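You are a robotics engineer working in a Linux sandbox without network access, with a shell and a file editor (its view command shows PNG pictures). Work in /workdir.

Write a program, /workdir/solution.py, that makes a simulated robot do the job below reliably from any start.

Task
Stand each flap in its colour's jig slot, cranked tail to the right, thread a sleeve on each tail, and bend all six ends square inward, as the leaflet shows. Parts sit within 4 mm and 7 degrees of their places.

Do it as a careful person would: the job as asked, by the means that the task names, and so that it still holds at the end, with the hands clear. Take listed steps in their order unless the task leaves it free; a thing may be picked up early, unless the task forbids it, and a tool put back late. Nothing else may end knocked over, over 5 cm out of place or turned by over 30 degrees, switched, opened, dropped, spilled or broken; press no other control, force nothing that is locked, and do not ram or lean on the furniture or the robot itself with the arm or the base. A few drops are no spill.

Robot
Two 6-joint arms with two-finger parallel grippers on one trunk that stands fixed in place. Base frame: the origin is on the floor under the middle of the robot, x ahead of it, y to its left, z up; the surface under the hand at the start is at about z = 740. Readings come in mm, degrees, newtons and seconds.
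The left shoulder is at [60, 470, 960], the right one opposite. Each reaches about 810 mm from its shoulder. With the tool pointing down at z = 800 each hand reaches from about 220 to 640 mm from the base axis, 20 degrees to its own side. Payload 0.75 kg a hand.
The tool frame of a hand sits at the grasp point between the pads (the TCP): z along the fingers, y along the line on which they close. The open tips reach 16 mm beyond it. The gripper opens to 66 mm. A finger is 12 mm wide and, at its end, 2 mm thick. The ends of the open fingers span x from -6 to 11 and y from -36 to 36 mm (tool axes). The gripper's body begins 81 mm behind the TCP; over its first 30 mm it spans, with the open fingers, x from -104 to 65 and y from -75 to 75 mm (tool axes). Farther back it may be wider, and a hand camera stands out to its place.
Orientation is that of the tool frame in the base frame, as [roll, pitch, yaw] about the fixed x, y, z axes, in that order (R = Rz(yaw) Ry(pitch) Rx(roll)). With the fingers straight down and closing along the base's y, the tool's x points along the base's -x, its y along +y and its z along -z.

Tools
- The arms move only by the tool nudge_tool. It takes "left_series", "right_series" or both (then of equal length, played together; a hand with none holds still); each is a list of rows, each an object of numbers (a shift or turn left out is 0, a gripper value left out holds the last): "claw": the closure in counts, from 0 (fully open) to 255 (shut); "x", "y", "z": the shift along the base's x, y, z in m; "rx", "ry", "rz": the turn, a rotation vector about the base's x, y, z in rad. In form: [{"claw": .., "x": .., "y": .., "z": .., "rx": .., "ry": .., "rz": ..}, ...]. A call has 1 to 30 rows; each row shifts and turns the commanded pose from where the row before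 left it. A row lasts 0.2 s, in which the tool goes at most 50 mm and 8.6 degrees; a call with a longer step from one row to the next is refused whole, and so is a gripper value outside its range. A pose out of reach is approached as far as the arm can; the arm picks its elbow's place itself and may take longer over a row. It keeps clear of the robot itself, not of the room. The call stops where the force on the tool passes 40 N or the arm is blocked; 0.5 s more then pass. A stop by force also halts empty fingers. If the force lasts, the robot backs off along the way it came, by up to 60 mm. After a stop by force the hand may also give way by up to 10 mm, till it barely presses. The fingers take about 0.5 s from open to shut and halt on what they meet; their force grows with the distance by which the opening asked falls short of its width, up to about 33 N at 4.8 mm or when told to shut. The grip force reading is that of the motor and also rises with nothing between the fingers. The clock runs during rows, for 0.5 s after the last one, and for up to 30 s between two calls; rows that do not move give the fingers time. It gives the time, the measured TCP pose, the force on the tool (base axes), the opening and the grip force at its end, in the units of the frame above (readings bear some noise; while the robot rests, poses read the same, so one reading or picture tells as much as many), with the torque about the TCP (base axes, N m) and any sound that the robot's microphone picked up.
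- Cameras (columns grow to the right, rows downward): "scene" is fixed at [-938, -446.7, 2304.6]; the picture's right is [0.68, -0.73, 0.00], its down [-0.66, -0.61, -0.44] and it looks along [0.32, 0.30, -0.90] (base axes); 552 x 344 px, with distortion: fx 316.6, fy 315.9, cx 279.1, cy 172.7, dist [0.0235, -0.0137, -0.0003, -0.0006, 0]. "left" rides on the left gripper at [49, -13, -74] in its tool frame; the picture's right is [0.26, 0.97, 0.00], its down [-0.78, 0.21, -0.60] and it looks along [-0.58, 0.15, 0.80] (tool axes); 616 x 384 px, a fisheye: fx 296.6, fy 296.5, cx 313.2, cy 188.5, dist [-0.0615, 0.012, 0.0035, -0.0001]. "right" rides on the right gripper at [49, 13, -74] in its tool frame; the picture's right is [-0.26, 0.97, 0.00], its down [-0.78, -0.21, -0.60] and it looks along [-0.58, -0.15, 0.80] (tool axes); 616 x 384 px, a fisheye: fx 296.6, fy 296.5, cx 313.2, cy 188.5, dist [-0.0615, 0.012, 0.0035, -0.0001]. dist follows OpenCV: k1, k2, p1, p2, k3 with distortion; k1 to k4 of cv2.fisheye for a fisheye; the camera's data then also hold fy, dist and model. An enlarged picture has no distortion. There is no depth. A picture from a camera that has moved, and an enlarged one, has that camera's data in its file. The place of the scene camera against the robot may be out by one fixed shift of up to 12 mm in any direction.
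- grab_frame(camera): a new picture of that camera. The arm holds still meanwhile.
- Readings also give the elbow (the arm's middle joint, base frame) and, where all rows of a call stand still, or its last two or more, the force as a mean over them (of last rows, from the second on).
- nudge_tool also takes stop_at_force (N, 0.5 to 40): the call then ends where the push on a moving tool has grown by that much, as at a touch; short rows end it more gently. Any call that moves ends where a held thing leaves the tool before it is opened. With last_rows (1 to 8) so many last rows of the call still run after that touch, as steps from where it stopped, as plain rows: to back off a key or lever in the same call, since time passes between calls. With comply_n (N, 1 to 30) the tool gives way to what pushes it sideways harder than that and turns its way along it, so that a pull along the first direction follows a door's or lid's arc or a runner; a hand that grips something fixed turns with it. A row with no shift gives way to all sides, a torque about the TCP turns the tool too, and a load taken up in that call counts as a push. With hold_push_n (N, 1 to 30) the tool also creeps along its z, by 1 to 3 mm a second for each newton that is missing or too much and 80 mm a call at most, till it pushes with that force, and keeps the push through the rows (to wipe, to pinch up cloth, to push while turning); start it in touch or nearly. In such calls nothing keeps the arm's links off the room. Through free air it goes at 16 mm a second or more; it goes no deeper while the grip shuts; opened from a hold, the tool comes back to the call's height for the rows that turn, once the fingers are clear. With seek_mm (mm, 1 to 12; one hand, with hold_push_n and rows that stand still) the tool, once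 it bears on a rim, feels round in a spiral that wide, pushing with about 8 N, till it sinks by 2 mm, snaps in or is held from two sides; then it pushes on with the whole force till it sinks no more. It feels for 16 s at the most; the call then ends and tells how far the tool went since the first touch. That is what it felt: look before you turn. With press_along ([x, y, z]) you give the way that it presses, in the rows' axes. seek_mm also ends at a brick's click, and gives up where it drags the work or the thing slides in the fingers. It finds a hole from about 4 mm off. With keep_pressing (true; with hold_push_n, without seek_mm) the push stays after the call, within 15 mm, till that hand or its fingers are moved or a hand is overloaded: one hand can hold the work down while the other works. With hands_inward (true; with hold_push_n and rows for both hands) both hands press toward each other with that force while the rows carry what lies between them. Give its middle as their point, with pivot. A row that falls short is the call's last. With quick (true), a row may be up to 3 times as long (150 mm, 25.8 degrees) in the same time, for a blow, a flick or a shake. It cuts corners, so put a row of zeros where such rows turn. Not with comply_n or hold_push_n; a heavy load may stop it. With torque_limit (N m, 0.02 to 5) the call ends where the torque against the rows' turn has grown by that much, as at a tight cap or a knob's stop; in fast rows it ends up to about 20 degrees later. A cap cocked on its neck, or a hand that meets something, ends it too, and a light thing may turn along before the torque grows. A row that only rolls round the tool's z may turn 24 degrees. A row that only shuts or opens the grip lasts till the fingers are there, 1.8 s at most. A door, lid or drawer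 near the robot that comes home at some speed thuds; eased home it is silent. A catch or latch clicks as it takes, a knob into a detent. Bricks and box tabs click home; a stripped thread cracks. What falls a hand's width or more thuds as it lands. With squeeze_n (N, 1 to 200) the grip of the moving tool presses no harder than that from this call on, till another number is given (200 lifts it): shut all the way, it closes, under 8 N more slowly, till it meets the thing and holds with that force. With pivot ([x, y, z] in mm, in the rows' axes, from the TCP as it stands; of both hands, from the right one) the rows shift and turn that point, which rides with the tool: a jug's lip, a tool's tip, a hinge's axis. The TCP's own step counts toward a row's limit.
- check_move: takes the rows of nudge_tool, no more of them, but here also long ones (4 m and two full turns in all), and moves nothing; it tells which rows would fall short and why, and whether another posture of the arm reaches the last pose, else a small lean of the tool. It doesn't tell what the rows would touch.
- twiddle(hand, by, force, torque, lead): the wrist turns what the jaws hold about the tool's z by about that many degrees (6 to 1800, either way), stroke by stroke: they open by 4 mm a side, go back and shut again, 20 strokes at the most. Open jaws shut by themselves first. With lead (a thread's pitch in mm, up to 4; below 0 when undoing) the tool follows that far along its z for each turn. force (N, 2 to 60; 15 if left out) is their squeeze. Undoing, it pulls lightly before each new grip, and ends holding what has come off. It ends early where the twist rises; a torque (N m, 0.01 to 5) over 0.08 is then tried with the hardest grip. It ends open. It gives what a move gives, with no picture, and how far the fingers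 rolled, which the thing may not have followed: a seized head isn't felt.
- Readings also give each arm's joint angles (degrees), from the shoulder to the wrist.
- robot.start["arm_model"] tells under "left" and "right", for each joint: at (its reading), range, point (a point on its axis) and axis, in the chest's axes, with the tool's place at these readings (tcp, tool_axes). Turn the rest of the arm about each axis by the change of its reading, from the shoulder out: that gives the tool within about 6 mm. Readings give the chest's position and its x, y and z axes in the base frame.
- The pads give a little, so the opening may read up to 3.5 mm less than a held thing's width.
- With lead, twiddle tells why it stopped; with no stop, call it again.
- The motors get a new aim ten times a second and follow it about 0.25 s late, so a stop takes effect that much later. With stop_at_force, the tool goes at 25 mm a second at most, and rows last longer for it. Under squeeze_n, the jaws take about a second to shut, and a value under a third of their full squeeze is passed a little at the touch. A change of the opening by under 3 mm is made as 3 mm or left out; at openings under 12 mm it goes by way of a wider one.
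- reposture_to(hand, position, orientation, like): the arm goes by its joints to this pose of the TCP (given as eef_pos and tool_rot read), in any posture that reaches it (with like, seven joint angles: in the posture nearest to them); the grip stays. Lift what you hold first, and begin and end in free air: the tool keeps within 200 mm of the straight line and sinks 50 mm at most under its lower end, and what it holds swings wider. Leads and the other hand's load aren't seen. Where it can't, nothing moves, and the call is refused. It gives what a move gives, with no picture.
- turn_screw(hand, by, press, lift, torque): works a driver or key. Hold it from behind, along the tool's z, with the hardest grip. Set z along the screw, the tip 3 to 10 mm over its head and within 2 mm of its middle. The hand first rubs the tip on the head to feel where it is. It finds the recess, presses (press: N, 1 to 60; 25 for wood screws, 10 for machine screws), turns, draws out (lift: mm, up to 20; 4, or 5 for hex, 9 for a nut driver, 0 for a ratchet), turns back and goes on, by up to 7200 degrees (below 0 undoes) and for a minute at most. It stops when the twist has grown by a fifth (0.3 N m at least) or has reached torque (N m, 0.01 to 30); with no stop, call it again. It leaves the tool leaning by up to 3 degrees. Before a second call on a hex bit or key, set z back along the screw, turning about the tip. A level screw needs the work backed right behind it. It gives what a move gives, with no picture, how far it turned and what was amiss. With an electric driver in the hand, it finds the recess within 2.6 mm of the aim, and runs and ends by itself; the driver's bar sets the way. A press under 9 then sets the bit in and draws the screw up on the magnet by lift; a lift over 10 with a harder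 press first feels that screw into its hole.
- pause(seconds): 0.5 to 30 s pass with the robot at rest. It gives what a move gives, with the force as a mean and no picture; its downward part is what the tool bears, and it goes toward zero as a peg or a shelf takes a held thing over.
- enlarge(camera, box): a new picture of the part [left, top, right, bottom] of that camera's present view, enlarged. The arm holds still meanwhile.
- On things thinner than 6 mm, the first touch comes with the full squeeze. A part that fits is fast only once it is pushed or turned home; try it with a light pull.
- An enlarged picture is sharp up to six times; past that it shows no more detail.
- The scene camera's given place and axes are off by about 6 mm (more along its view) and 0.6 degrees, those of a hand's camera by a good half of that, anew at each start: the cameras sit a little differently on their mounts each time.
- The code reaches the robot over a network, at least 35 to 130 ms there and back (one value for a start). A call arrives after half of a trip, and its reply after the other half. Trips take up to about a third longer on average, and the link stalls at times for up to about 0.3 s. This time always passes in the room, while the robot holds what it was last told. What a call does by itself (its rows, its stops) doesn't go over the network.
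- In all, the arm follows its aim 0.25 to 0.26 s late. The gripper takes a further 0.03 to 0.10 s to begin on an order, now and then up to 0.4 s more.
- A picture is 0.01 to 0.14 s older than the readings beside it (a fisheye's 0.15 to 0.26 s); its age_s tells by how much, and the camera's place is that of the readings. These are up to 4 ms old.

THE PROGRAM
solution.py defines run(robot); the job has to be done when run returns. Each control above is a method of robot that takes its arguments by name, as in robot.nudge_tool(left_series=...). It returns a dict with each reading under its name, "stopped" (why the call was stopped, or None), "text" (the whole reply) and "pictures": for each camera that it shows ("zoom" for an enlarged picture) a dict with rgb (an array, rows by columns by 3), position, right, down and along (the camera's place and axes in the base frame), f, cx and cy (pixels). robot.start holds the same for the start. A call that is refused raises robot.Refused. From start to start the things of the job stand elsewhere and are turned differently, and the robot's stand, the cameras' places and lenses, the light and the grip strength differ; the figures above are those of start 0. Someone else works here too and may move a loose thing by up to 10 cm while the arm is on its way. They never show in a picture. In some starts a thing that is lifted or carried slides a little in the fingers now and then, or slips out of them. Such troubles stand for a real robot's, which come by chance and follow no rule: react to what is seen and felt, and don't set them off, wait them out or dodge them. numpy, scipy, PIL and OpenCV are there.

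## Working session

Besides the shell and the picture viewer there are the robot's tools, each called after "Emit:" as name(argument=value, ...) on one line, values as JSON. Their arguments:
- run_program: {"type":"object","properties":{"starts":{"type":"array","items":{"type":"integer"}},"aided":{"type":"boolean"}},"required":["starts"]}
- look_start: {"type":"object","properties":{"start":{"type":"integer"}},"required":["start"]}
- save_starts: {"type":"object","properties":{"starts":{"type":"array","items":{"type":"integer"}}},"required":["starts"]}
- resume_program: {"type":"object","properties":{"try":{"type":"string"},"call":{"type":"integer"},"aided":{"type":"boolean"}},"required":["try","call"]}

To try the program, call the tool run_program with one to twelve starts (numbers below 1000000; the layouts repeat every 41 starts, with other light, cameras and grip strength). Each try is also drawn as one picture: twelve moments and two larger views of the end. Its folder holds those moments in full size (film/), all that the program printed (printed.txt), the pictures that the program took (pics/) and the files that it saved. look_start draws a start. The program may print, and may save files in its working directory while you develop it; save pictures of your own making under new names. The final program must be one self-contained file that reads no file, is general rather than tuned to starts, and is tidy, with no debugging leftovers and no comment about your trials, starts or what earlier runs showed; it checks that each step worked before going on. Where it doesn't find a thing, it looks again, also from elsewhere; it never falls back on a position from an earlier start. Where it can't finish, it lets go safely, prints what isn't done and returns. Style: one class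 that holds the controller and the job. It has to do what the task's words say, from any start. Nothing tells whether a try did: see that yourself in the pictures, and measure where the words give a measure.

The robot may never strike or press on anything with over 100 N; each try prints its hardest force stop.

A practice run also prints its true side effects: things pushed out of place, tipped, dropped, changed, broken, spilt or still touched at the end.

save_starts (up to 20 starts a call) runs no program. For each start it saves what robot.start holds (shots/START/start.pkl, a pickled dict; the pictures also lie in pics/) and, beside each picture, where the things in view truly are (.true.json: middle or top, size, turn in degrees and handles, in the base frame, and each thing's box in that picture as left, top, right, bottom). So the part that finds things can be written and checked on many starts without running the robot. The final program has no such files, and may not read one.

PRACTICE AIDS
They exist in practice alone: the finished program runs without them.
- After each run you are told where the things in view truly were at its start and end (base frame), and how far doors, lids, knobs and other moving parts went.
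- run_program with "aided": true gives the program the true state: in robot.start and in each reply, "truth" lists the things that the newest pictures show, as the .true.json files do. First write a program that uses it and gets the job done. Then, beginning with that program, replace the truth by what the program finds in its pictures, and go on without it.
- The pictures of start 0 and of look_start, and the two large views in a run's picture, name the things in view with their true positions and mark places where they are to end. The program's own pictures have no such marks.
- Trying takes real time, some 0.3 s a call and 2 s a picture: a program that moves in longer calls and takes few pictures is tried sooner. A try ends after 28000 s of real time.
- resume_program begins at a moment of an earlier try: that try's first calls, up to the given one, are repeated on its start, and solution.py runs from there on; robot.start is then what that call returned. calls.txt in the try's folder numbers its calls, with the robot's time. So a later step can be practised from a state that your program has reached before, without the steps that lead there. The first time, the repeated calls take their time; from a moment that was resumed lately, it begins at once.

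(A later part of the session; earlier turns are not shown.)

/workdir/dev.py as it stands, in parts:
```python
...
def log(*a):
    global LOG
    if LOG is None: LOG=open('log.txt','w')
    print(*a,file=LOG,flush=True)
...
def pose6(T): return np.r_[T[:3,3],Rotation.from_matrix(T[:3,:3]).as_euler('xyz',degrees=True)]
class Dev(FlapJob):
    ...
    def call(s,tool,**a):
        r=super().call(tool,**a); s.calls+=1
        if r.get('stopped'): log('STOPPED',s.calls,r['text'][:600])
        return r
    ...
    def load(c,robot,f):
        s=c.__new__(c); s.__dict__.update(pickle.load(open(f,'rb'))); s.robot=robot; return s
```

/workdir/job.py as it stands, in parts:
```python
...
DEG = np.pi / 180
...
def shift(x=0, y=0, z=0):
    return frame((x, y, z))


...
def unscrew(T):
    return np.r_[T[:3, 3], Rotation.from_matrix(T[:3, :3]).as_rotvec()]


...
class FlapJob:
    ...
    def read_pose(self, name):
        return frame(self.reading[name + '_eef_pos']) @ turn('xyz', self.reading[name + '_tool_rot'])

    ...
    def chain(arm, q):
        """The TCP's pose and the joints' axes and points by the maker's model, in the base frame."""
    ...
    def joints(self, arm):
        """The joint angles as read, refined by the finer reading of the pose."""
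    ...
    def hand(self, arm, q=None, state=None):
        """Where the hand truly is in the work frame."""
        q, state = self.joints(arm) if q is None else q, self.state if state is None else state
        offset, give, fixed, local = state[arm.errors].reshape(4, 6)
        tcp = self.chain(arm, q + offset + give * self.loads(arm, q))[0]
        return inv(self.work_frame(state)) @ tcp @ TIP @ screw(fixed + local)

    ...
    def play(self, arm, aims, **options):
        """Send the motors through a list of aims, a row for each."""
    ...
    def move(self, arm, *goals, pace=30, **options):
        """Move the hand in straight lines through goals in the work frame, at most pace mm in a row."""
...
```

View /workdir/v.png

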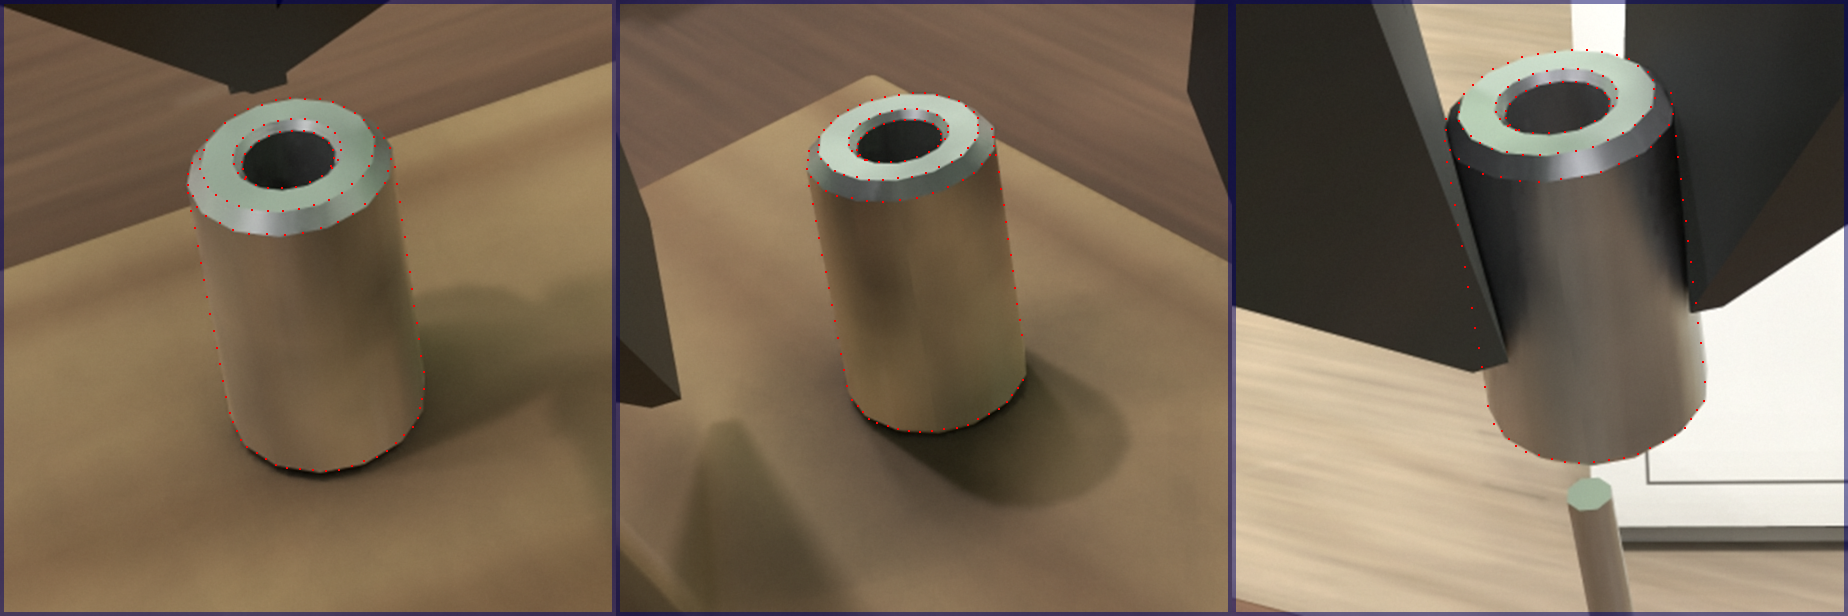

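```bash
cd /workdir; cat > solution.py <<'E'
import sys; sys.path.insert(0,'/workdir')
from dev import *
def run(robot):
    j=Dev.load(robot,'/workdir/runs/016_start0/cp_hover.pkl'); L,R=j.left,j.right
    j.move(R,shift(z=30)@j.hand(R))
    base=R.command.copy()
    for k in (3,4,0,2):
        log('joint',k)
        q0=j.joints(R); cur=R.command.copy(); c0=cur.copy()
        for d in [.15,.3,.4,.5,.6,.7,.8,.9,1.0,.7,.5,.4,.3,.2,.1,0,-.1,-.2,-.3,-.4,-.5,-.6,0]:
            a=c0.copy(); a[k]+=d*DEG*(1 if k>2 else 1.5)
            j.play(R,[a,a]); log('  ',d*(1 if k>2 else 1.5),np.round((j.joints(R)-q0)/DEG,3).tolist())
E
```

```text
(no output)
```

Emit:
resume_program(try="016_start0", call=101)

```text
start 0: the program ran to its end; ended at 231 s after 93 calls; force stops 0; side effects: fl sleeve0 is still touched; picture: runs/017_start0/film.png
truly, at the start (base frame, mm): green leaf flap middle [435.0, 88.0, 820.0], turned 0.0 degrees; barrel sleeve middle [430.0, -510.0, 775.0], turned -90.0 degrees; white leaf flap middle [435.0, 23.0, 820.0], turned 0.0 degrees; barrel sleeve middle [430.0, -570.0, 775.0], turned -90.0 degrees; black leaf flap middle [435.0, 153.0, 820.0], turned 0.0 degrees; barrel sleeve middle [430.0, -630.0, 775.0], turned -90.0 degrees; black flap leg end middle [390.0, 155.0, 880.0], turned to -0.0 degrees (shut -110.0, open 110.0); green flap leg end middle [390.0, 90.0, 880.0], turned to -0.0 degrees (shut -110.0, open 110.0); white flap leg end middle [390.0, 25.0, 880.0], turned to 0.0 degrees (shut -110.0, open 110.0); flap jig middle [460.0, -240.0, 781.0], turned -90.0 degrees; flap work board middle [430.0, -240.0, 760.0], turned -90.0 degrees
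truly, at the end (base frame, mm): green leaf flap middle [458.0, -114.0, 836.0], turned -90.0 degrees; barrel sleeve middle [455.0, -161.0, 976.0], turned -122.0 degrees; white leaf flap middle [435.0, 23.0, 820.0], turned 0.0 degrees; black leaf flap middle [435.0, 153.0, 820.0], turned 0.0 degrees; green flap tail end middle [454.0, -159.0, 914.0], turned to 0.0 degrees (shut -110.0, open 110.0); green flap leg end middle [454.0, -69.0, 896.0], turned to -0.0 degrees (shut -110.0, open 110.0); white flap tail end middle [480.0, 26.0, 898.0], turned to 0.0 degrees (shut -110.0, open 110.0); white flap leg end middle [390.0, 25.0, 880.0], turned to -0.0 degrees (shut -110.0, open 110.0); flap jig middle [460.0, -240.0, 781.0], turned -90.0 degrees; flap work board middle [430.0, -240.0, 760.0], turned -90.0 degrees; black flap leg end middle [390.0, 155.0, 880.0], turned to -0.0 degrees (shut -110.0, open 110.0); black flap tail end middle [480.0, 156.0, 898.0], turned to 0.0 degrees (shut -110.0, open 110.0); flap batch leaflet middle [785.0, -228.0, 873.0], turned -73.0 degrees
truly, parts that move: black flap leg end turns from -110 (shut) to 110 (open) degrees: -0 at the start, -0 to -0 on the way, -0 at the end; green flap leg end turns from -110 (shut) to 110 (open) degrees: -0 at the start, -0 to -0 on the way, -0 at the end; white flap leg end turns from -110 (shut) to 110 (open) degrees: 0 at the start, 0 to 0 on the way, -0 at the end; green flap tail end turns from -110 (shut) to 110 (open) degrees: 0 at the start, 0 to 0 on the way, 0 at the end; white flap tail end turns from -110 (shut) to 110 (open) degrees: 0 at the start, 0 to 0 on the way, 0 at the end; black flap tail end turns from -110 (shut) to 110 (open) degrees: 0 at the start, 0 to 0 on the way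, 0 at the end
```

```bash
cd /workdir; cat runs/017_start0/log.txt | cut -c1-200
```

```text
move c102 t142 right run at [ -7.8  81.  203.7] err [ 0.   0.8 -0.3] q [38. 12. 94. -2. 49.  2.] dq [ 0.    0.19 -0.27  0.24  0.25 -0.26] F [-0.4, -0.3, -0.6] w 7.9
joint 3
   0.15 [-0.006, -0.015, 0.03, -0.001, -0.113, -0.001]
   0.3 [-0.004, -0.032, 0.044, -0.025, -0.207, 0.035]
   0.4 [0.012, -0.032, -0.017, -0.035, -0.269, 0.307]
   0.5 [0.022, -0.04, -0.006, -0.1, -0.265, 0.441]
   0.6 [0.022, -0.072, 0.035, -0.102, -0.334, 0.444]
   0.7 [0.031, -0.07, 0.016, -0.102, -0.325, 0.45]
   0.8 [-0.0, -0.041, 0.007, 0.697, -0.356, 0.085]
   0.9 [-0.005, -0.017, -0.041, 0.697, -0.35, 0.081]
   1.0 [-0.007, -0.037, -0.015, 0.697, -0.348, 0.08]
   0.7 [-0.007, -0.045, -0.023, 0.697, -0.338, 0.079]
   0.5 [-0.023, -0.089, -0.005, 0.323, -0.208, 0.051]
   0.4 [-0.023, -0.114, 0.044, 0.321, -0.287, 0.053]
   0.3 [-0.023, -0.121, 0.036, 0.321, -0.277, 0.053]
   0.2 [-0.016, -0.133, 0.051, 0.321, -0.275, 0.058]
   0.1 [-0.005, -0.1, -0.048, 0.038, -0.074, 0.069]
   0 [-0.0, -0.104, -0.06, -0.036, -0.062, 0.111]
   -0.1 [-0.001, -0.133, -0.027, -0.037, -0.119, 0.113]
   -0.2 [-0.004, -0.133, -0.027, -0.028, -0.12, 0.106]
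   -0.3 [-0.013, -0.125, 0.053, -0.249, -0.688, 0.086]
   -0.4 [-0.022, -0.102, 0.023, -0.247, -0.619, 0.076]
   -0.5 [-0.017, -0.153, 0.115, -0.504, -0.645, 0.075]
   -0.6 [-0.019, -0.173, 0.141, -0.504, -0.642, 0.074]
   0 [-0.008, -0.187, 0.158, -0.601, -0.63, 0.5]
joint 4
   0.15 [-0.023, -0.005, 0.022, 0.104, -0.011, -0.072]
   0.3 [-0.002, 0.012, -0.046, 0.105, 0.716, -0.003]
   0.4 [0.007, 0.013, -0.065, 0.105, 0.725, 0.003]
   0.5 [-0.001, 0.038, -0.123, 0.108, 0.836, -0.007]
   0.6 [-0.0, -0.0, -0.084, 0.204, 1.073, 0.011]
   0.7 [0.009, 0.002, -0.127, 0.204, 1.113, 0.016]
   0.8 [-0.012, 0.002, -0.145, 0.308, 1.12, -0.054]
   0.9 [-0.011, 0.013, -0.151, 0.308, 1.086, -0.052]
   1.0 [-0.02, -0.028, -0.098, 0.307, 1.018, -0.056]
   0.7 [-0.02, -0.028, -0.098, 0.307, 1.018, -0.056]
   0.5 [-0.02, -0.028, -0.098, 0.307, 1.018, -0.056]
   0.4 [-0.018, -0.015, -0.132, 0.307, 1.026, -0.055]
   0.3 [-0.012, -0.012, -0.16, 0.309, 1.14, -0.055]
   0.2 [-0.042, 0.038, -0.222, 0.31, 1.177, -0.077]
   0.1 [-0.042, 0.036, -0.229, 0.4, 1.083, -0.05]
   0 [-0.02, -0.006, -0.178, 0.139, 0.465, 0.063]
   -0.1 [-0.02, -0.029, -0.149, 0.167, 0.396, 0.05]
   -0.2 [-0.02, -0.029, -0.149, 0.167, 0.396, 0.05]
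   -0.3 [-0.011, -0.02, -0.161, 0.167, 0.395, 0.057]
   -0.4 [-0.036, 0.021, -0.23, 0.326, 0.123, 0.031]
   -0.5 [-0.036, 0.012, -0.209, 0.326, 0.092, 0.031]
   -0.6 [-0.02, 0.011, -0.234, 0.326, 0.134, 0.043]
   0 [-0.021, -0.003, -0.212, -0.029, 0.339, 0.084]
joint 0
   0.22499999999999998 [0.006, 0.004, -0.012, 0.073, -0.036, -0.035]
   0.44999999999999996 [0.019, -0.021, 0.002, 0.168, -0.025, -0.076]
   0.6000000000000001 [0.168, -0.004, -0.02, 0.166, -0.025, -0.041]
   0.75 [0.402, 0.002, -0.014, 0.256, -0.033, 0.008]
   0.8999999999999999 [0.409, -0.009, 0.001, 0.255, -0.032, 0.014]
   1.0499999999999998 [0.568, -0.009, -0.0, 0.361, -0.035, -0.072]
   1.2000000000000002 [0.846, -0.01, 0.023, 0.357, -0.063, -0.014]
   1.35 [0.928, -0.014, 0.046, 0.358, -0.072, -0.027]
   1.5 [1.254, -0.024, 0.046, 0.062, -0.061, 0.006]
   1.0499999999999998 [1.247, -0.018, 0.017, 0.448, -0.058, -0.245]
   0.75 [0.989, -0.001, 0.028, 0.512, -0.079, -0.34]
   0.6000000000000001 [0.712, -0.033, 0.033, 0.637, -0.058, -0.411]
   0.44999999999999996 [0.694, -0.047, 0.049, 0.141, 0.051, -0.173]
   0.30000000000000004 [0.697, -0.035, 0.011, 0.111, 0.08, -0.156]
   0.15000000000000002 [0.547, -0.017, -0.006, 0.122, 0.307, -0.059]
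   0.0 [0.4, -0.035, -0.019, 0.224, 0.327, -0.075]
   -0.15000000000000002 [0.267, -0.022, -0.019, 0.312, 0.313, -0.257]
   -0.30000000000000004 [0.108, -0.027, -0.02, 0.48, -0.114, -0.309]
   -0.44999999999999996 [-0.158, -0.035, 0.008, 0.607, -0.198, -0.442]
   -0.6000000000000001 [-0.15, -0.057, -0.009, 0.196, -0.167, -0.34]
   -0.75 [-0.307, -0.068, -0.012, 0.194, -0.155, -0.309]
   -0.8999999999999999 [-0.473, -0.03, -0.029, 0.313, -0.176, -0.277]
   0.0 [-0.511, -0.064, 0.111, 0.456, -0.273, -0.286]
joint 2
   0.22499999999999998 [0.085, -0.005, 0.067, 0.012, 0.327, 0.12]
   0.44999999999999996 [0.148, -0.031, 0.14, 0.084, 0.159, 0.058]
   0.6000000000000001 [0.143, -0.012, 0.316, 0.095, -0.045, -0.019]
   0.75 [0.2, -0.025, 0.425, -0.244, -0.035, 0.04]
   0.8999999999999999 [0.245, -0.033, 0.444, -0.267, 0.064, 0.194]
   1.0499999999999998 [0.288, -0.019, 0.845, -0.076, -0.053, 0.016]
   1.2000000000000002 [0.275, -0.025, 0.887, -0.034, -0.074, -0.088]
   1.35 [0.268, -0.004, 1.051, -0.032, 0.029, -0.096]
   1.5 [0.271, -0.024, 1.099, -0.031, 0.074, -0.096]
   1.0499999999999998 [0.279, -0.017, 1.127, -0.035, 0.5, -0.023]
   0.75 [0.283, -0.02, 0.981, -0.033, 0.629, -0.024]
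   0.6000000000000001 [0.31, -0.024, 0.587, -0.033, 0.829, -0.01]
   0.44999999999999996 [0.321, -0.01, 0.535, -0.033, 0.846, -0.002]
   0.30000000000000004 [0.325, -0.016, 0.54, -0.44, 0.281, 0.217]
   0.15000000000000002 [0.4, -0.005, 0.478, -0.515, 0.302, 0.401]
   0.0 [0.403, -0.037, 0.493, -0.503, 0.343, 0.324]
   -0.15000000000000002 [0.423, 0.009, -0.061, -0.512, 0.639, 0.407]
   -0.30000000000000004 [0.438, 0.019, -0.077, -0.221, 0.559, 0.153]
   -0.44999999999999996 [0.441, 0.042, -0.146, -0.198, 0.597, 0.123]
   -0.6000000000000001 [0.414, -0.018, -0.249, -0.105, 0.071, 0.064]
   -0.75 [0.432, 0.001, -0.305, -0.112, 0.205, 0.078]
   -0.8999999999999999 [0.47, 0.005, -0.438, -0.02, 0.421, 0.122]
   0.0 [0.427, -0.037, -0.205, -0.459, 0.341, 0.205]
```

```bash
cd /workdir; cat > solution.py <<'E'
import sys; sys.path.insert(0,'/workdir')
from dev import *
def run(robot):
    j=Dev.load(robot,'/workdir/runs/016_start0/cp_hover.pkl'); L,R=j.left,j.right
    j.move(R,shift(z=30)@j.hand(R))
    q0=j.joints(R); T0=j.read_pose('right')
    def go(tag,rows):
        r=j.call('nudge_tool',right_series=rows); T=j.read_pose('right')
        log(tag,np.round((j.joints(R)-q0)/DEG,2),r['right_joint angles'],(T[:3,3]-T0[:3,3]).round(1),(unscrew(T@inv(T0))[3:]/DEG).round(1),r['t'])
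        return r
    for i in range(4): r=go('zero',[{}]*2)
    log(r['text'])
    for i in range(6): go('tiny',[{'z':1e-5*(-1)**i}])
    for i in range(6): go('z.2',[{'z':2e-4*(-1)**i}])
    for i in range(8): go('z1',[{'z':1e-3*(-1)**i}])
    for i in range(8): go('z8',[{'z':8e-3*(-1)**i}])
    for i in range(8): go('z8s',[{'z':1e-3*(-1)**i}]*8)
    for i in range(4): go('zero',[{}]*2)
    for i in range(16): go('y.5',[{'y':5e-4}])
    for i in range(12): go('rx.1',[{'rx':.15*DEG}])
E
```

```text
(no output)
```

Emit:
resume_program(try="016_start0", call=101)

```text
start 0: the program ran to its end; ended at 210 s after 73 calls; force stops 0; side effects: fl sleeve0 is still touched; picture: runs/018_start0/film.png
truly, at the start (base frame, mm): green leaf flap middle [435.0, 88.0, 820.0], turned 0.0 degrees; barrel sleeve middle [430.0, -510.0, 775.0], turned -90.0 degrees; white leaf flap middle [435.0, 23.0, 820.0], turned 0.0 degrees; barrel sleeve middle [430.0, -570.0, 775.0], turned -90.0 degrees; black leaf flap middle [435.0, 153.0, 820.0], turned 0.0 degrees; barrel sleeve middle [430.0, -630.0, 775.0], turned -90.0 degrees; black flap leg end middle [390.0, 155.0, 880.0], turned to -0.0 degrees (shut -110.0, open 110.0); green flap leg end middle [390.0, 90.0, 880.0], turned to -0.0 degrees (shut -110.0, open 110.0); white flap leg end middle [390.0, 25.0, 880.0], turned to 0.0 degrees (shut -110.0, open 110.0); flap jig middle [460.0, -240.0, 781.0], turned -90.0 degrees; flap work board middle [430.0, -240.0, 760.0], turned -90.0 degrees
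truly, at the end (base frame, mm): green leaf flap middle [458.0, -114.0, 836.0], turned -90.0 degrees; barrel sleeve middle [453.0, -150.0, 977.0], turned -122.0 degrees; white leaf flap middle [435.0, 23.0, 820.0], turned 0.0 degrees; black leaf flap middle [435.0, 153.0, 820.0], turned 0.0 degrees; green flap tail end middle [454.0, -159.0, 914.0], turned to 0.0 degrees (shut -110.0, open 110.0); green flap leg end middle [454.0, -69.0, 896.0], turned to -0.0 degrees (shut -110.0, open 110.0); white flap tail end middle [480.0, 26.0, 898.0], turned to 0.0 degrees (shut -110.0, open 110.0); white flap leg end middle [390.0, 25.0, 880.0], turned to -0.0 degrees (shut -110.0, open 110.0); flap jig middle [460.0, -240.0, 781.0], turned -90.0 degrees; black flap leg end middle [390.0, 155.0, 880.0], turned to -0.0 degrees (shut -110.0, open 110.0); flap work board middle [430.0, -240.0, 760.0], turned -90.0 degrees; black flap tail end middle [480.0, 156.0, 898.0], turned to 0.0 degrees (shut -110.0, open 110.0); flap batch leaflet middle [785.0, -228.0, 873.0], turned -73.0 degrees
truly, parts that move: black flap leg end turns from -110 (shut) to 110 (open) degrees: -0 at the start, -0 to -0 on the way, -0 at the end; green flap leg end turns from -110 (shut) to 110 (open) degrees: -0 at the start, -0 to -0 on the way, -0 at the end; white flap leg end turns from -110 (shut) to 110 (open) degrees: 0 at the start, 0 to 0 on the way, -0 at the end; green flap tail end turns from -110 (shut) to 110 (open) degrees: 0 at the start, 0 to 0 on the way, 0 at the end; white flap tail end turns from -110 (shut) to 110 (open) degrees: 0 at the start, 0 to 0 on the way, 0 at the end; black flap tail end turns from -110 (shut) to 110 (open) degrees: 0 at the start, 0 to 0 on the way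, 0 at the end
```

```bash
cd /workdir; cat runs/018_start0/log.txt | cut -c1-400
```

```text
move c102 t142 right run at [ -7.7  81.3 203.6] err [ 0.1  1.1 -0.4] q [38. 12. 94. -2. 49.  2.] dq [ 0.03  0.21 -0.26  0.21  0.15 -0.2 ] F [-1.2, -1.2, -1.2] w 7.9
zero [-0.01  0.01 -0.04  0.02  0.03 -0.04] [38.2, 11.9, 0.0, 93.6, -1.9, 48.6, 1.5] [0.1 0.  0.1] [-0.  0.  0.] 143.2
zero [-0.03 -0.   -0.06  0.02  0.05 -0.06] [38.2, 11.9, 0.0, 93.6, -1.9, 48.6, 1.5] [ 0.2 -0.1  0.3] [-0.  0.  0.] 144.2
zero [-0.04  0.01 -0.07  0.02  0.05 -0.06] [38.2, 11.9, 0.0, 93.6, -1.9, 48.6, 1.5] [ 0.3 -0.1  0.3] [-0.  0.  0.] 145.1
zero [-0.04  0.   -0.08  0.03  0.06 -0.07] [38.1, 11.9, 0.0, 93.6, -1.9, 48.6, 1.5] [ 0.3 -0.1  0.4] [-0.  0.  0.] 146.1
t: 146.1
left_eef_pos: [330.3, 325.8, 1064.9]
left_tool_rot: [179.8, 9.8, -178.3]
left_wrist_force: [0.0, 0.5, 0.0]
left_mean force: [-0.21, 0.02, -0.09]
left_torque: [0.02, 0.01, 0.0]
left_gripper_width: 40.6
left_finger_force: 0.1
left_joint angles: [31.7, -15.4, 0.0, 106.1, -5.6, 81.3, 33.8]
left_elbow: [41.1, 482.0, 1264.8]
right_eef_pos: [453.6, -167.3, 981.7]
right_tool_rot: [-178.7, 26.0, -142.2]
right_wrist_force: [1.1, 1.0, -0.3]
right_mean force: [0.56, 0.93, -0.59]
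right_torque: [-0.04, 0.03, -0.02]
right_gripper_width: 7.9
right_finger_force: 32.4
right_joint angles: [38.1, 11.9, 0.0, 93.6, -1.9, 48.6, 1.5]
right_elbow: [153.9, -396.0, 1240.8]
right joints allow a turn about the tool's z of: [170.0, -170.0]
chest position: [-0.1, 0.2, 960.0]
chest axes: [[1.0, 0.0, 0.0], [0.0, 1.0, 0.0], [0.0, 0.0, 1.0]]
tiny [-0.05 -0.02 -0.07  0.03  0.06 -0.08] [38.1, 11.8, 0.0, 93.6, -1.9, 48.6, 1.5] [ 0.3 -0.2  0.5] [-0.  0.  0.] 146.8
tiny [-0.06 -0.01 -0.08  0.03  0.06 -0.08] [38.1, 11.8, 0.0, 93.6, -1.9, 48.6, 1.5] [ 0.4 -0.2  0.5] [-0.  0.  0.] 147.6
tiny [-0.04 -0.07 -0.02  0.03  0.   -0.07] [38.1, 11.8, 0.0, 93.6, -1.9, 48.6, 1.5] [ 0.2 -0.2  0.7] [ 0.1 -0.1 -0. ] 148.4
tiny [-0.04 -0.09 -0.    0.03 -0.02 -0.07] [38.1, 11.8, 0.0, 93.6, -1.9, 48.5, 1.5] [ 0.2 -0.2  0.8] [ 0.1 -0.1 -0. ] 149.1
tiny [-0.05 -0.07 -0.02  0.03 -0.02 -0.07] [38.1, 11.8, 0.0, 93.6, -1.9, 48.5, 1.5] [ 0.3 -0.2  0.8] [ 0.1 -0.1 -0. ] 149.9
tiny [-0.05 -0.08 -0.03  0.03 -0.01 -0.07] [38.1, 11.8, 0.0, 93.6, -1.9, 48.5, 1.5] [ 0.3 -0.2  0.9] [ 0.1 -0.1 -0. ] 150.6
z.2 [-0.06 -0.07 -0.04  0.03 -0.01 -0.08] [38.1, 11.8, 0.0, 93.6, -1.9, 48.5, 1.5] [ 0.4 -0.2  0.9] [ 0.1 -0.1 -0. ] 151.4
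z.2 [-0.07 -0.09 -0.04  0.03 -0.   -0.09] [38.1, 11.8, 0.0, 93.6, -1.9, 48.5, 1.5] [ 0.4 -0.3  1. ] [ 0.1 -0.1 -0. ] 152.2
z.2 [-0.07 -0.09 -0.04  0.03 -0.   -0.09] [38.1, 11.8, 0.0, 93.6, -1.9, 48.5, 1.5] [ 0.4 -0.3  1. ] [ 0.1 -0.1 -0. ] 152.9
z.2 [-0.07 -0.09 -0.04  0.03  0.01 -0.09] [38.1, 11.8, 0.0, 93.6, -1.9, 48.5, 1.5] [ 0.4 -0.3  1.1] [ 0.1 -0.1 -0. ] 153.7
z.2 [-0.07 -0.08 -0.06  0.03  0.01 -0.09] [38.1, 11.8, 0.0, 93.6, -1.9, 48.5, 1.5] [ 0.5 -0.3  1.1] [ 0.1 -0.1 -0. ] 154.4
z.2 [-0.07 -0.11 -0.01  0.03 -0.07 -0.09] [38.1, 11.8, 0.0, 93.6, -1.9, 48.5, 1.5] [ 0.5 -0.3  1.1] [ 0.1 -0.2 -0. ] 155.2
z1 [-0.07 -0.11 -0.02  0.03 -0.06 -0.09] [38.1, 11.8, 0.0, 93.6, -1.9, 48.5, 1.5] [ 0.5 -0.3  1.2] [ 0.1 -0.2 -0. ] 155.9
z1 [-0.07 -0.11 -0.02  0.03 -0.06 -0.09] [38.1, 11.8, 0.0, 93.6, -1.9, 48.5, 1.5] [ 0.5 -0.3  1.2] [ 0.1 -0.2 -0. ] 156.7
z1 [-0.07 -0.11 -0.02  0.03 -0.06 -0.09] [38.1, 11.8, 0.0, 93.6, -1.9, 48.5, 1.5] [ 0.5 -0.3  1.2] [ 0.1 -0.2 -0. ] 157.4
z1 [-0.07 -0.11 -0.02  0.03 -0.06 -0.09] [38.1, 11.8, 0.0, 93.6, -1.9, 48.5, 1.5] [ 0.5 -0.3  1.2] [ 0.1 -0.2 -0. ] 158.2
z1 [-0.08 -0.12 -0.01  0.03 -0.06 -0.1 ] [38.1, 11.8, 0.0, 93.6, -1.9, 48.5, 1.5] [ 0.5 -0.4  1.2] [ 0.1 -0.2 -0. ] 158.9
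z1 [-0.09 -0.09 -0.05  0.03 -0.07 -0.1 ] [38.1, 11.8, 0.0, 93.6, -1.9, 48.5, 1.5] [ 0.7 -0.3  1.2] [ 0.1 -0.2 -0. ] 159.7
z1 [-0.09 -0.1  -0.03  0.03 -0.09 -0.1 ] [38.1, 11.8, 0.0, 93.7, -1.9, 48.5, 1.5] [ 0.7 -0.3  1.2] [ 0.1 -0.2 -0. ] 160.5
z1 [-0.09 -0.12 -0.    0.03 -0.08 -0.1 ] [38.1, 11.8, 0.0, 93.7, -1.9, 48.5, 1.5] [ 0.6 -0.4  1.2] [ 0.1 -0.2 -0. ] 161.2
z8 [-0.07 -0.11 -0.47  0.04  1.17 -0.04] [38.1, 11.8, 0.0, 93.2, -1.9, 49.7, 1.5] [-0.9 -1.4  2.3] [-0.4  0.5 -0.1] 162.0
z8 [-0.1  -0.13 -0.53  0.03  0.13 -0.11] [38.1, 11.7, 0.0, 93.2, -1.9, 48.7, 1.5] [2.  0.6 4.4] [ 0.3 -0.4 -0. ] 162.7
z8 [-0.08 -0.11 -1.05  0.04  1.45 -0.05] [38.1, 11.8, 0.0, 92.6, -1.9, 50.0, 1.5] [ 0.5 -0.5  5.6] [-0.2  0.2 -0.1] 163.5
z8 [-0.07 -0.12 -0.98  0.02  0.47 -0.02] [38.1, 11.7, 0.0, 92.7, -1.9, 49.0, 1.5] [2.6 1.3 6.8] [ 0.4 -0.5 -0.1] 164.3
z8 [-0.09 -0.13 -0.91  0.04  1.44 -0.06] [38.1, 11.7, 0.0, 92.7, -1.9, 50.0, 1.5] [ 0.1 -0.9  4.9] [-0.2  0.3 -0.1] 165.0
z8 [-0.07 -0.14 -0.82  0.02  0.41 -0.02] [38.1, 11.7, 0.0, 92.9, -1.9, 48.9, 1.5] [2.2 1.  6. ] [ 0.3 -0.4 -0.1] 165.8
z8 [-0.1  -0.11 -0.81  0.07  1.3  -0.18] [38.1, 11.7, 0.0, 92.9, -1.9, 49.9, 1.4] [ 0.1 -0.9  4.3] [-0.2  0.3 -0. ] 166.6
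z8 [-0.09 -0.13 -0.78  0.06  0.38 -0.14] [38.1, 11.7, 0.0, 92.9, -1.9, 48.9, 1.4] [2.2 0.9 5.7] [ 0.3 -0.4 -0. ] 167.4
z8s [-0.09 -0.17 -0.78  0.07  1.5  -0.17] [38.1, 11.7, 0.0, 92.9, -1.9, 50.0, 1.4] [-0.6 -1.3  4.3] [-0.4  0.5 -0. ] 169.5
z8s [-0.09 -0.23 -0.65  0.06  0.16 -0.14] [38.1, 11.7, 0.0, 93.0, -1.9, 48.7, 1.4] [2.2 0.9 6. ] [ 0.4 -0.6 -0. ] 171.7
z8s [-0.09 -0.17 -0.7   0.07  1.32 -0.17] [38.1, 11.7, 0.0, 93.0, -1.9, 49.8, 1.4] [-0.4 -1.2  4.1] [-0.3  0.4 -0. ] 173.8
z8s [-0.12 -0.25 -0.55  0.06  0.21 -0.16] [38.1, 11.7, 0.0, 93.1, -1.9, 48.8, 1.4] [1.9 0.3 5.5] [ 0.4 -0.5 -0. ] 176.0
z8s [-0.1  -0.22 -0.56  0.07  1.16 -0.17] [38.1, 11.7, 0.0, 93.1, -1.9, 49.7, 1.4] [-0.5 -1.4  3.8] [-0.2  0.3 -0. ] 178.1
z8s [-0.12 -0.23 -0.42  0.06  0.02 -0.15] [38.1, 11.6, 0.0, 93.3, -1.9, 48.6, 1.4] [1.9 0.4 4.7] [ 0.4 -0.5 -0. ] 180.3
z8s [-0.1  -0.27 -0.58  0.07  1.24 -0.18] [38.1, 11.6, 0.0, 93.1, -1.9, 49.8, 1.4] [-0.6 -1.5  4.3] [-0.2  0.3 -0. ] 182.4
z8s [-0.14 -0.23 -0.49  0.07  0.16 -0.18] [38.0, 11.6, 0.0, 93.3, -1.9, 48.7, 1.4] [1.9 0.2 5. ] [ 0.3 -0.4 -0. ] 184.6
zero [-0.14 -0.25 -0.44  0.07  0.12 -0.18] [38.0, 11.6, 0.0, 93.3, -1.9, 48.6, 1.4] [1.8 0.1 4.9] [ 0.3 -0.4 -0. ] 185.6
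zero [-0.14 -0.26 -0.4   0.07  0.11 -0.18] [38.0, 11.6, 0.0, 93.3, -1.9, 48.6, 1.4] [1.7 0.  4.7] [ 0.3 -0.4 -0. ] 186.5
zero [-0.14 -0.28 -0.35  0.07  0.08 -0.18] [38.0, 11.6, 0.0, 93.4, -1.9, 48.6, 1.4] [ 1.6 -0.1  4.6] [ 0.3 -0.4 -0. ] 187.5
zero [-0.15 -0.28 -0.33  0.07  0.07 -0.19] [38.0, 11.6, 0.0, 93.4, -1.9, 48.6, 1.4] [ 1.6 -0.2  4.5] [ 0.3 -0.4 -0. ] 188.4
y.5 [-0.15 -0.28 -0.33  0.07  0.07 -0.19] [38.0, 11.6, 0.0, 93.4, -1.9, 48.6, 1.4] [ 1.6 -0.2  4.5] [ 0.3 -0.4 -0. ] 189.2
y.5 [-0.16 -0.27 -0.33  0.07 -0.04 -0.19] [38.0, 11.6, 0.0, 93.4, -1.9, 48.5, 1.4] [1.9 0.  4.6] [ 0.4 -0.5 -0. ] 189.9
y.5 [-0.16 -0.26 -0.32  0.07 -0.05 -0.19] [38.0, 11.6, 0.0, 93.4, -1.9, 48.5, 1.4] [1.9 0.  4.5] [ 0.4 -0.5 -0. ] 190.7
y.5 [-0.16 -0.25 -0.34  0.07 -0.05 -0.19] [38.0, 11.6, 0.0, 93.4, -1.9, 48.5, 1.4] [2.  0.  4.5] [ 0.4 -0.5 -0. ] 191.5
y.5 [-0.16 -0.26 -0.35  0.07 -0.04 -0.19] [38.0, 11.6, 0.0, 93.4, -1.9, 48.5, 1.4] [2.  0.  4.6] [ 0.4 -0.5 -0. ] 192.2
y.5 [-0.15 -0.25 -0.36  0.07 -0.04 -0.19] [38.0, 11.6, 0.0, 93.4, -1.9, 48.5, 1.4] [2.  0.1 4.6] [ 0.4 -0.5 -0. ] 193.0
y.5 [-0.15 -0.25 -0.36  0.07 -0.04 -0.19] [38.0, 11.6, 0.0, 93.4, -1.9, 48.5, 1.4] [2.  0.1 4.6] [ 0.4 -0.5 -0. ] 193.7
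y.5 [-0.15 -0.15 -0.33 -0.03 -0.05 -0.02] [38.1, 11.7, 0.0, 93.4, -2.0, 48.5, 1.6] [ 2.1 -0.1  3.6] [ 0.3 -0.4 -0.1] 194.5
y.5 [-0.09 -0.15 -0.36 -0.08 -0.02  0.07] [38.1, 11.7, 0.0, 93.3, -2.1, 48.5, 1.7] [1.9 0.2 3.7] [ 0.3 -0.4 -0.1] 195.2
y.5 [-0.08 -0.13 -0.4  -0.09 -0.01  0.08] [38.1, 11.7, 0.0, 93.3, -2.1, 48.5, 1.7] [2.  0.4 3.8] [ 0.3 -0.4 -0.1] 196.0
y.5 [-0.03 -0.17 -0.37 -0.13  0.01  0.23] [38.2, 11.7, 0.0, 93.3, -2.1, 48.5, 1.8] [1.6 0.5 3.9] [ 0.3 -0.4 -0.2] 196.8
y.5 [ 0.01 -0.15 -0.41 -0.14  0.04  0.21] [38.2, 11.7, 0.0, 93.3, -2.1, 48.6, 1.9] [1.5 0.8 4. ] [ 0.3 -0.4 -0.1] 197.5
y.5 [ 0.09 -0.01 -0.6  -0.21  0.28  0.4 ] [38.3, 11.9, 0.0, 93.1, -2.2, 48.8, 2.0] [1.3 1.3 3.6] [ 0.2 -0.2 -0.2] 198.3
y.5 [ 0.12  0.02 -0.66 -0.21  0.31  0.42] [38.3, 11.9, 0.0, 93.0, -2.2, 48.8, 2.0] [1.3 1.6 3.7] [ 0.2 -0.2 -0.2] 199.0
y.5 [ 0.32  0.1  -0.74 -0.31  0.32  0.65] [38.5, 11.9, 0.0, 93.0, -2.3, 48.9, 2.2] [0.7 3.  3.5] [ 0.2 -0.2 -0.2] 199.8
y.5 [ 0.35  0.11 -0.81 -0.34  0.41  0.7 ] [38.5, 12.0, 0.0, 92.9, -2.3, 49.0, 2.3] [0.6 3.2 3.8] [ 0.2 -0.2 -0.2] 200.5
rx.1 [ 0.37  0.14 -0.87 -0.35  0.44  0.72] [38.6, 12.0, 0.0, 92.8, -2.3, 49.0, 2.3] [0.7 3.4 3.9] [ 0.2 -0.2 -0.2] 201.3
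rx.1 [ 0.38  0.13 -0.91 -0.38  0.07  0.95] [38.6, 12.0, 0.0, 92.8, -2.3, 48.6, 2.6] [1.7 4.3 4.8] [ 0.5 -0.5 -0.4] 202.0
rx.1 [ 0.39  0.14 -0.92 -0.38 -0.03  0.97] [38.6, 12.0, 0.0, 92.8, -2.3, 48.5, 2.6] [1.9 4.6 5. ] [ 0.6 -0.6 -0.4] 202.8
rx.1 [ 0.39  0.14 -0.92 -0.38 -0.03  0.97] [38.6, 12.0, 0.0, 92.8, -2.3, 48.5, 2.6] [1.9 4.6 5. ] [ 0.6 -0.6 -0.4] 203.6
rx.1 [ 0.4   0.14 -0.93 -0.38 -0.03  0.97] [38.6, 12.0, 0.0, 92.8, -2.3, 48.5, 2.6] [1.9 4.7 5. ] [ 0.6 -0.6 -0.4] 204.3
rx.1 [ 0.44  0.15 -0.86  0.15 -0.21  1.  ] [38.6, 12.0, 0.0, 92.8, -1.8, 48.3, 2.6] [1.  6.2 4.7] [ 1.  -0.3 -0.5] 205.1
rx.1 [ 0.44  0.15 -0.86  0.15 -0.21  1.  ] [38.6, 12.0, 0.0, 92.8, -1.8, 48.3, 2.6] [1.  6.2 4.7] [ 1.  -0.3 -0.5] 205.8
rx.1 [ 0.44  0.16 -0.8   0.47 -0.97  0.69] [38.6, 12.0, 0.0, 92.9, -1.5, 47.6, 2.2] [2.1 8.2 5.4] [ 1.6 -0.8 -0.3] 206.7
rx.1 [ 0.42  0.14 -0.79  0.48 -0.79  0.67] [38.6, 12.0, 0.0, 92.9, -1.5, 47.7, 2.2] [1.7 7.7 5.2] [ 1.5 -0.6 -0.3] 207.4
rx.1 [ 0.44  0.15 -0.54  0.48 -1.15  0.69] [38.6, 12.0, 0.0, 93.2, -1.5, 47.4, 2.2] [1.6 7.8 4. ] [ 1.6 -0.7 -0.3] 208.2
rx.1 [ 0.44  0.16 -0.53  0.48 -1.16  0.69] [38.6, 12.0, 0.0, 93.2, -1.5, 47.4, 2.2] [1.6 7.8 3.9] [ 1.6 -0.7 -0.3] 208.9
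rx.1 [ 0.41  0.15 -0.51  1.25 -1.2   0.35] [38.6, 12.0, 0.0, 93.2, -0.7, 47.3, 2.0] [0.5 9.2 3.9] [ 2.  -0.3 -0.2] 209.7
```

```bash
cd /workdir; cat > solution.py <<'E'
import sys; sys.path.insert(0,'/workdir')
from dev import *
def run(robot):
    j=Dev.load(robot,'/workdir/runs/016_start0/cp_hover.pkl'); L,R=j.left,j.right
    j.move(R,shift(z=30)@j.hand(R))
    for k in (5,4):
      q0=j.joints(R); c0=R.command.copy(); log('joint',k)
      for d in list(np.arange(1,31)*.1)+list(np.arange(29,-1,-1)*.1):
        a=c0.copy(); a[k]+=d*DEG
        j.play(R,[a,a,a]); r=j.reading
        ax,pt=j.chain(R,j.joints(R))[1:]; Fm=np.array(r.get('right_mean force',r['right_wrist_force'])); tq=[a_@(np.array(r['right_torque'])+np.cross(np.array(r['right_eef_pos'])-p_,Fm)/1000) for a_,p_ in zip(ax,pt)]
        log(f'{d:.1f}',(j.joints(R)-q0)/DEG,np.array(tq),j.chain(R,a)[0][:3,3].round(2),pose6(j.chain(R,a)[0])[3:])
E
```

```text
(no output)
```

Emit:
resume_program(try="016_start0", call=101)

```text
start 0: the program ran to its end; ended at 282 s after 121 calls; force stops 0; side effects: fl sleeve0 is still touched; picture: runs/019_start0/film.png
truly, at the start (base frame, mm): green leaf flap middle [435.0, 88.0, 820.0], turned 0.0 degrees; barrel sleeve middle [430.0, -510.0, 775.0], turned -90.0 degrees; white leaf flap middle [435.0, 23.0, 820.0], turned 0.0 degrees; barrel sleeve middle [430.0, -570.0, 775.0], turned -90.0 degrees; black leaf flap middle [435.0, 153.0, 820.0], turned 0.0 degrees; barrel sleeve middle [430.0, -630.0, 775.0], turned -90.0 degrees; black flap leg end middle [390.0, 155.0, 880.0], turned to -0.0 degrees (shut -110.0, open 110.0); green flap leg end middle [390.0, 90.0, 880.0], turned to -0.0 degrees (shut -110.0, open 110.0);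 white flap leg end middle [390.0, 25.0, 880.0], turned to 0.0 degrees (shut -110.0, open 110.0); flap jig middle [460.0, -240.0, 781.0], turned -90.0 degrees; flap work board middle [430.0, -240.0, 760.0], turned -90.0 degrees
truly, at the end (base frame, mm): green leaf flap middle [458.0, -114.0, 836.0], turned -90.0 degrees; barrel sleeve middle [453.0, -162.0, 975.0], turned -121.0 degrees; white leaf flap middle [435.0, 23.0, 820.0], turned 0.0 degrees; black leaf flap middle [435.0, 153.0, 820.0], turned 0.0 degrees; green flap tail end middle [454.0, -159.0, 914.0], turned to 0.0 degrees (shut -110.0, open 110.0); green flap leg end middle [454.0, -69.0, 896.0], turned to -0.0 degrees (shut -110.0, open 110.0); white flap tail end middle [480.0, 26.0, 898.0], turned to 0.0 degrees (shut -110.0, open 110.0); white flap leg end middle [390.0, 25.0, 880.0], turned to -0.0 degrees (shut -110.0, open 110.0); flap jig middle [460.0, -240.0, 781.0], turned -90.0 degrees; flap work board middle [430.0, -240.0, 760.0], turned -90.0 degrees; black flap leg end middle [390.0, 155.0, 880.0], turned to -0.0 degrees (shut -110.0, open 110.0); black flap tail end middle [480.0, 156.0, 898.0], turned to 0.0 degrees (shut -110.0, open 110.0); flap batch leaflet middle [785.0, -228.0, 873.0], turned -73.0 degrees
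truly, parts that move: black flap leg end turns from -110 (shut) to 110 (open) degrees: -0 at the start, -0 to -0 on the way, -0 at the end; green flap leg end turns from -110 (shut) to 110 (open) degrees: -0 at the start, -0 to -0 on the way, -0 at the end; white flap leg end turns from -110 (shut) to 110 (open) degrees: 0 at the start, 0 to 0 on the way, -0 at the end; green flap tail end turns from -110 (shut) to 110 (open) degrees: 0 at the start, 0 to 0 on the way, 0 at the end; white flap tail end turns from -110 (shut) to 110 (open) degrees: 0 at the start, 0 to 0 on the way, 0 at the end; black flap tail end turns from -110 (shut) to 110 (open) degrees: 0 at the start, 0 to 0 on the way, 0 at the end
```

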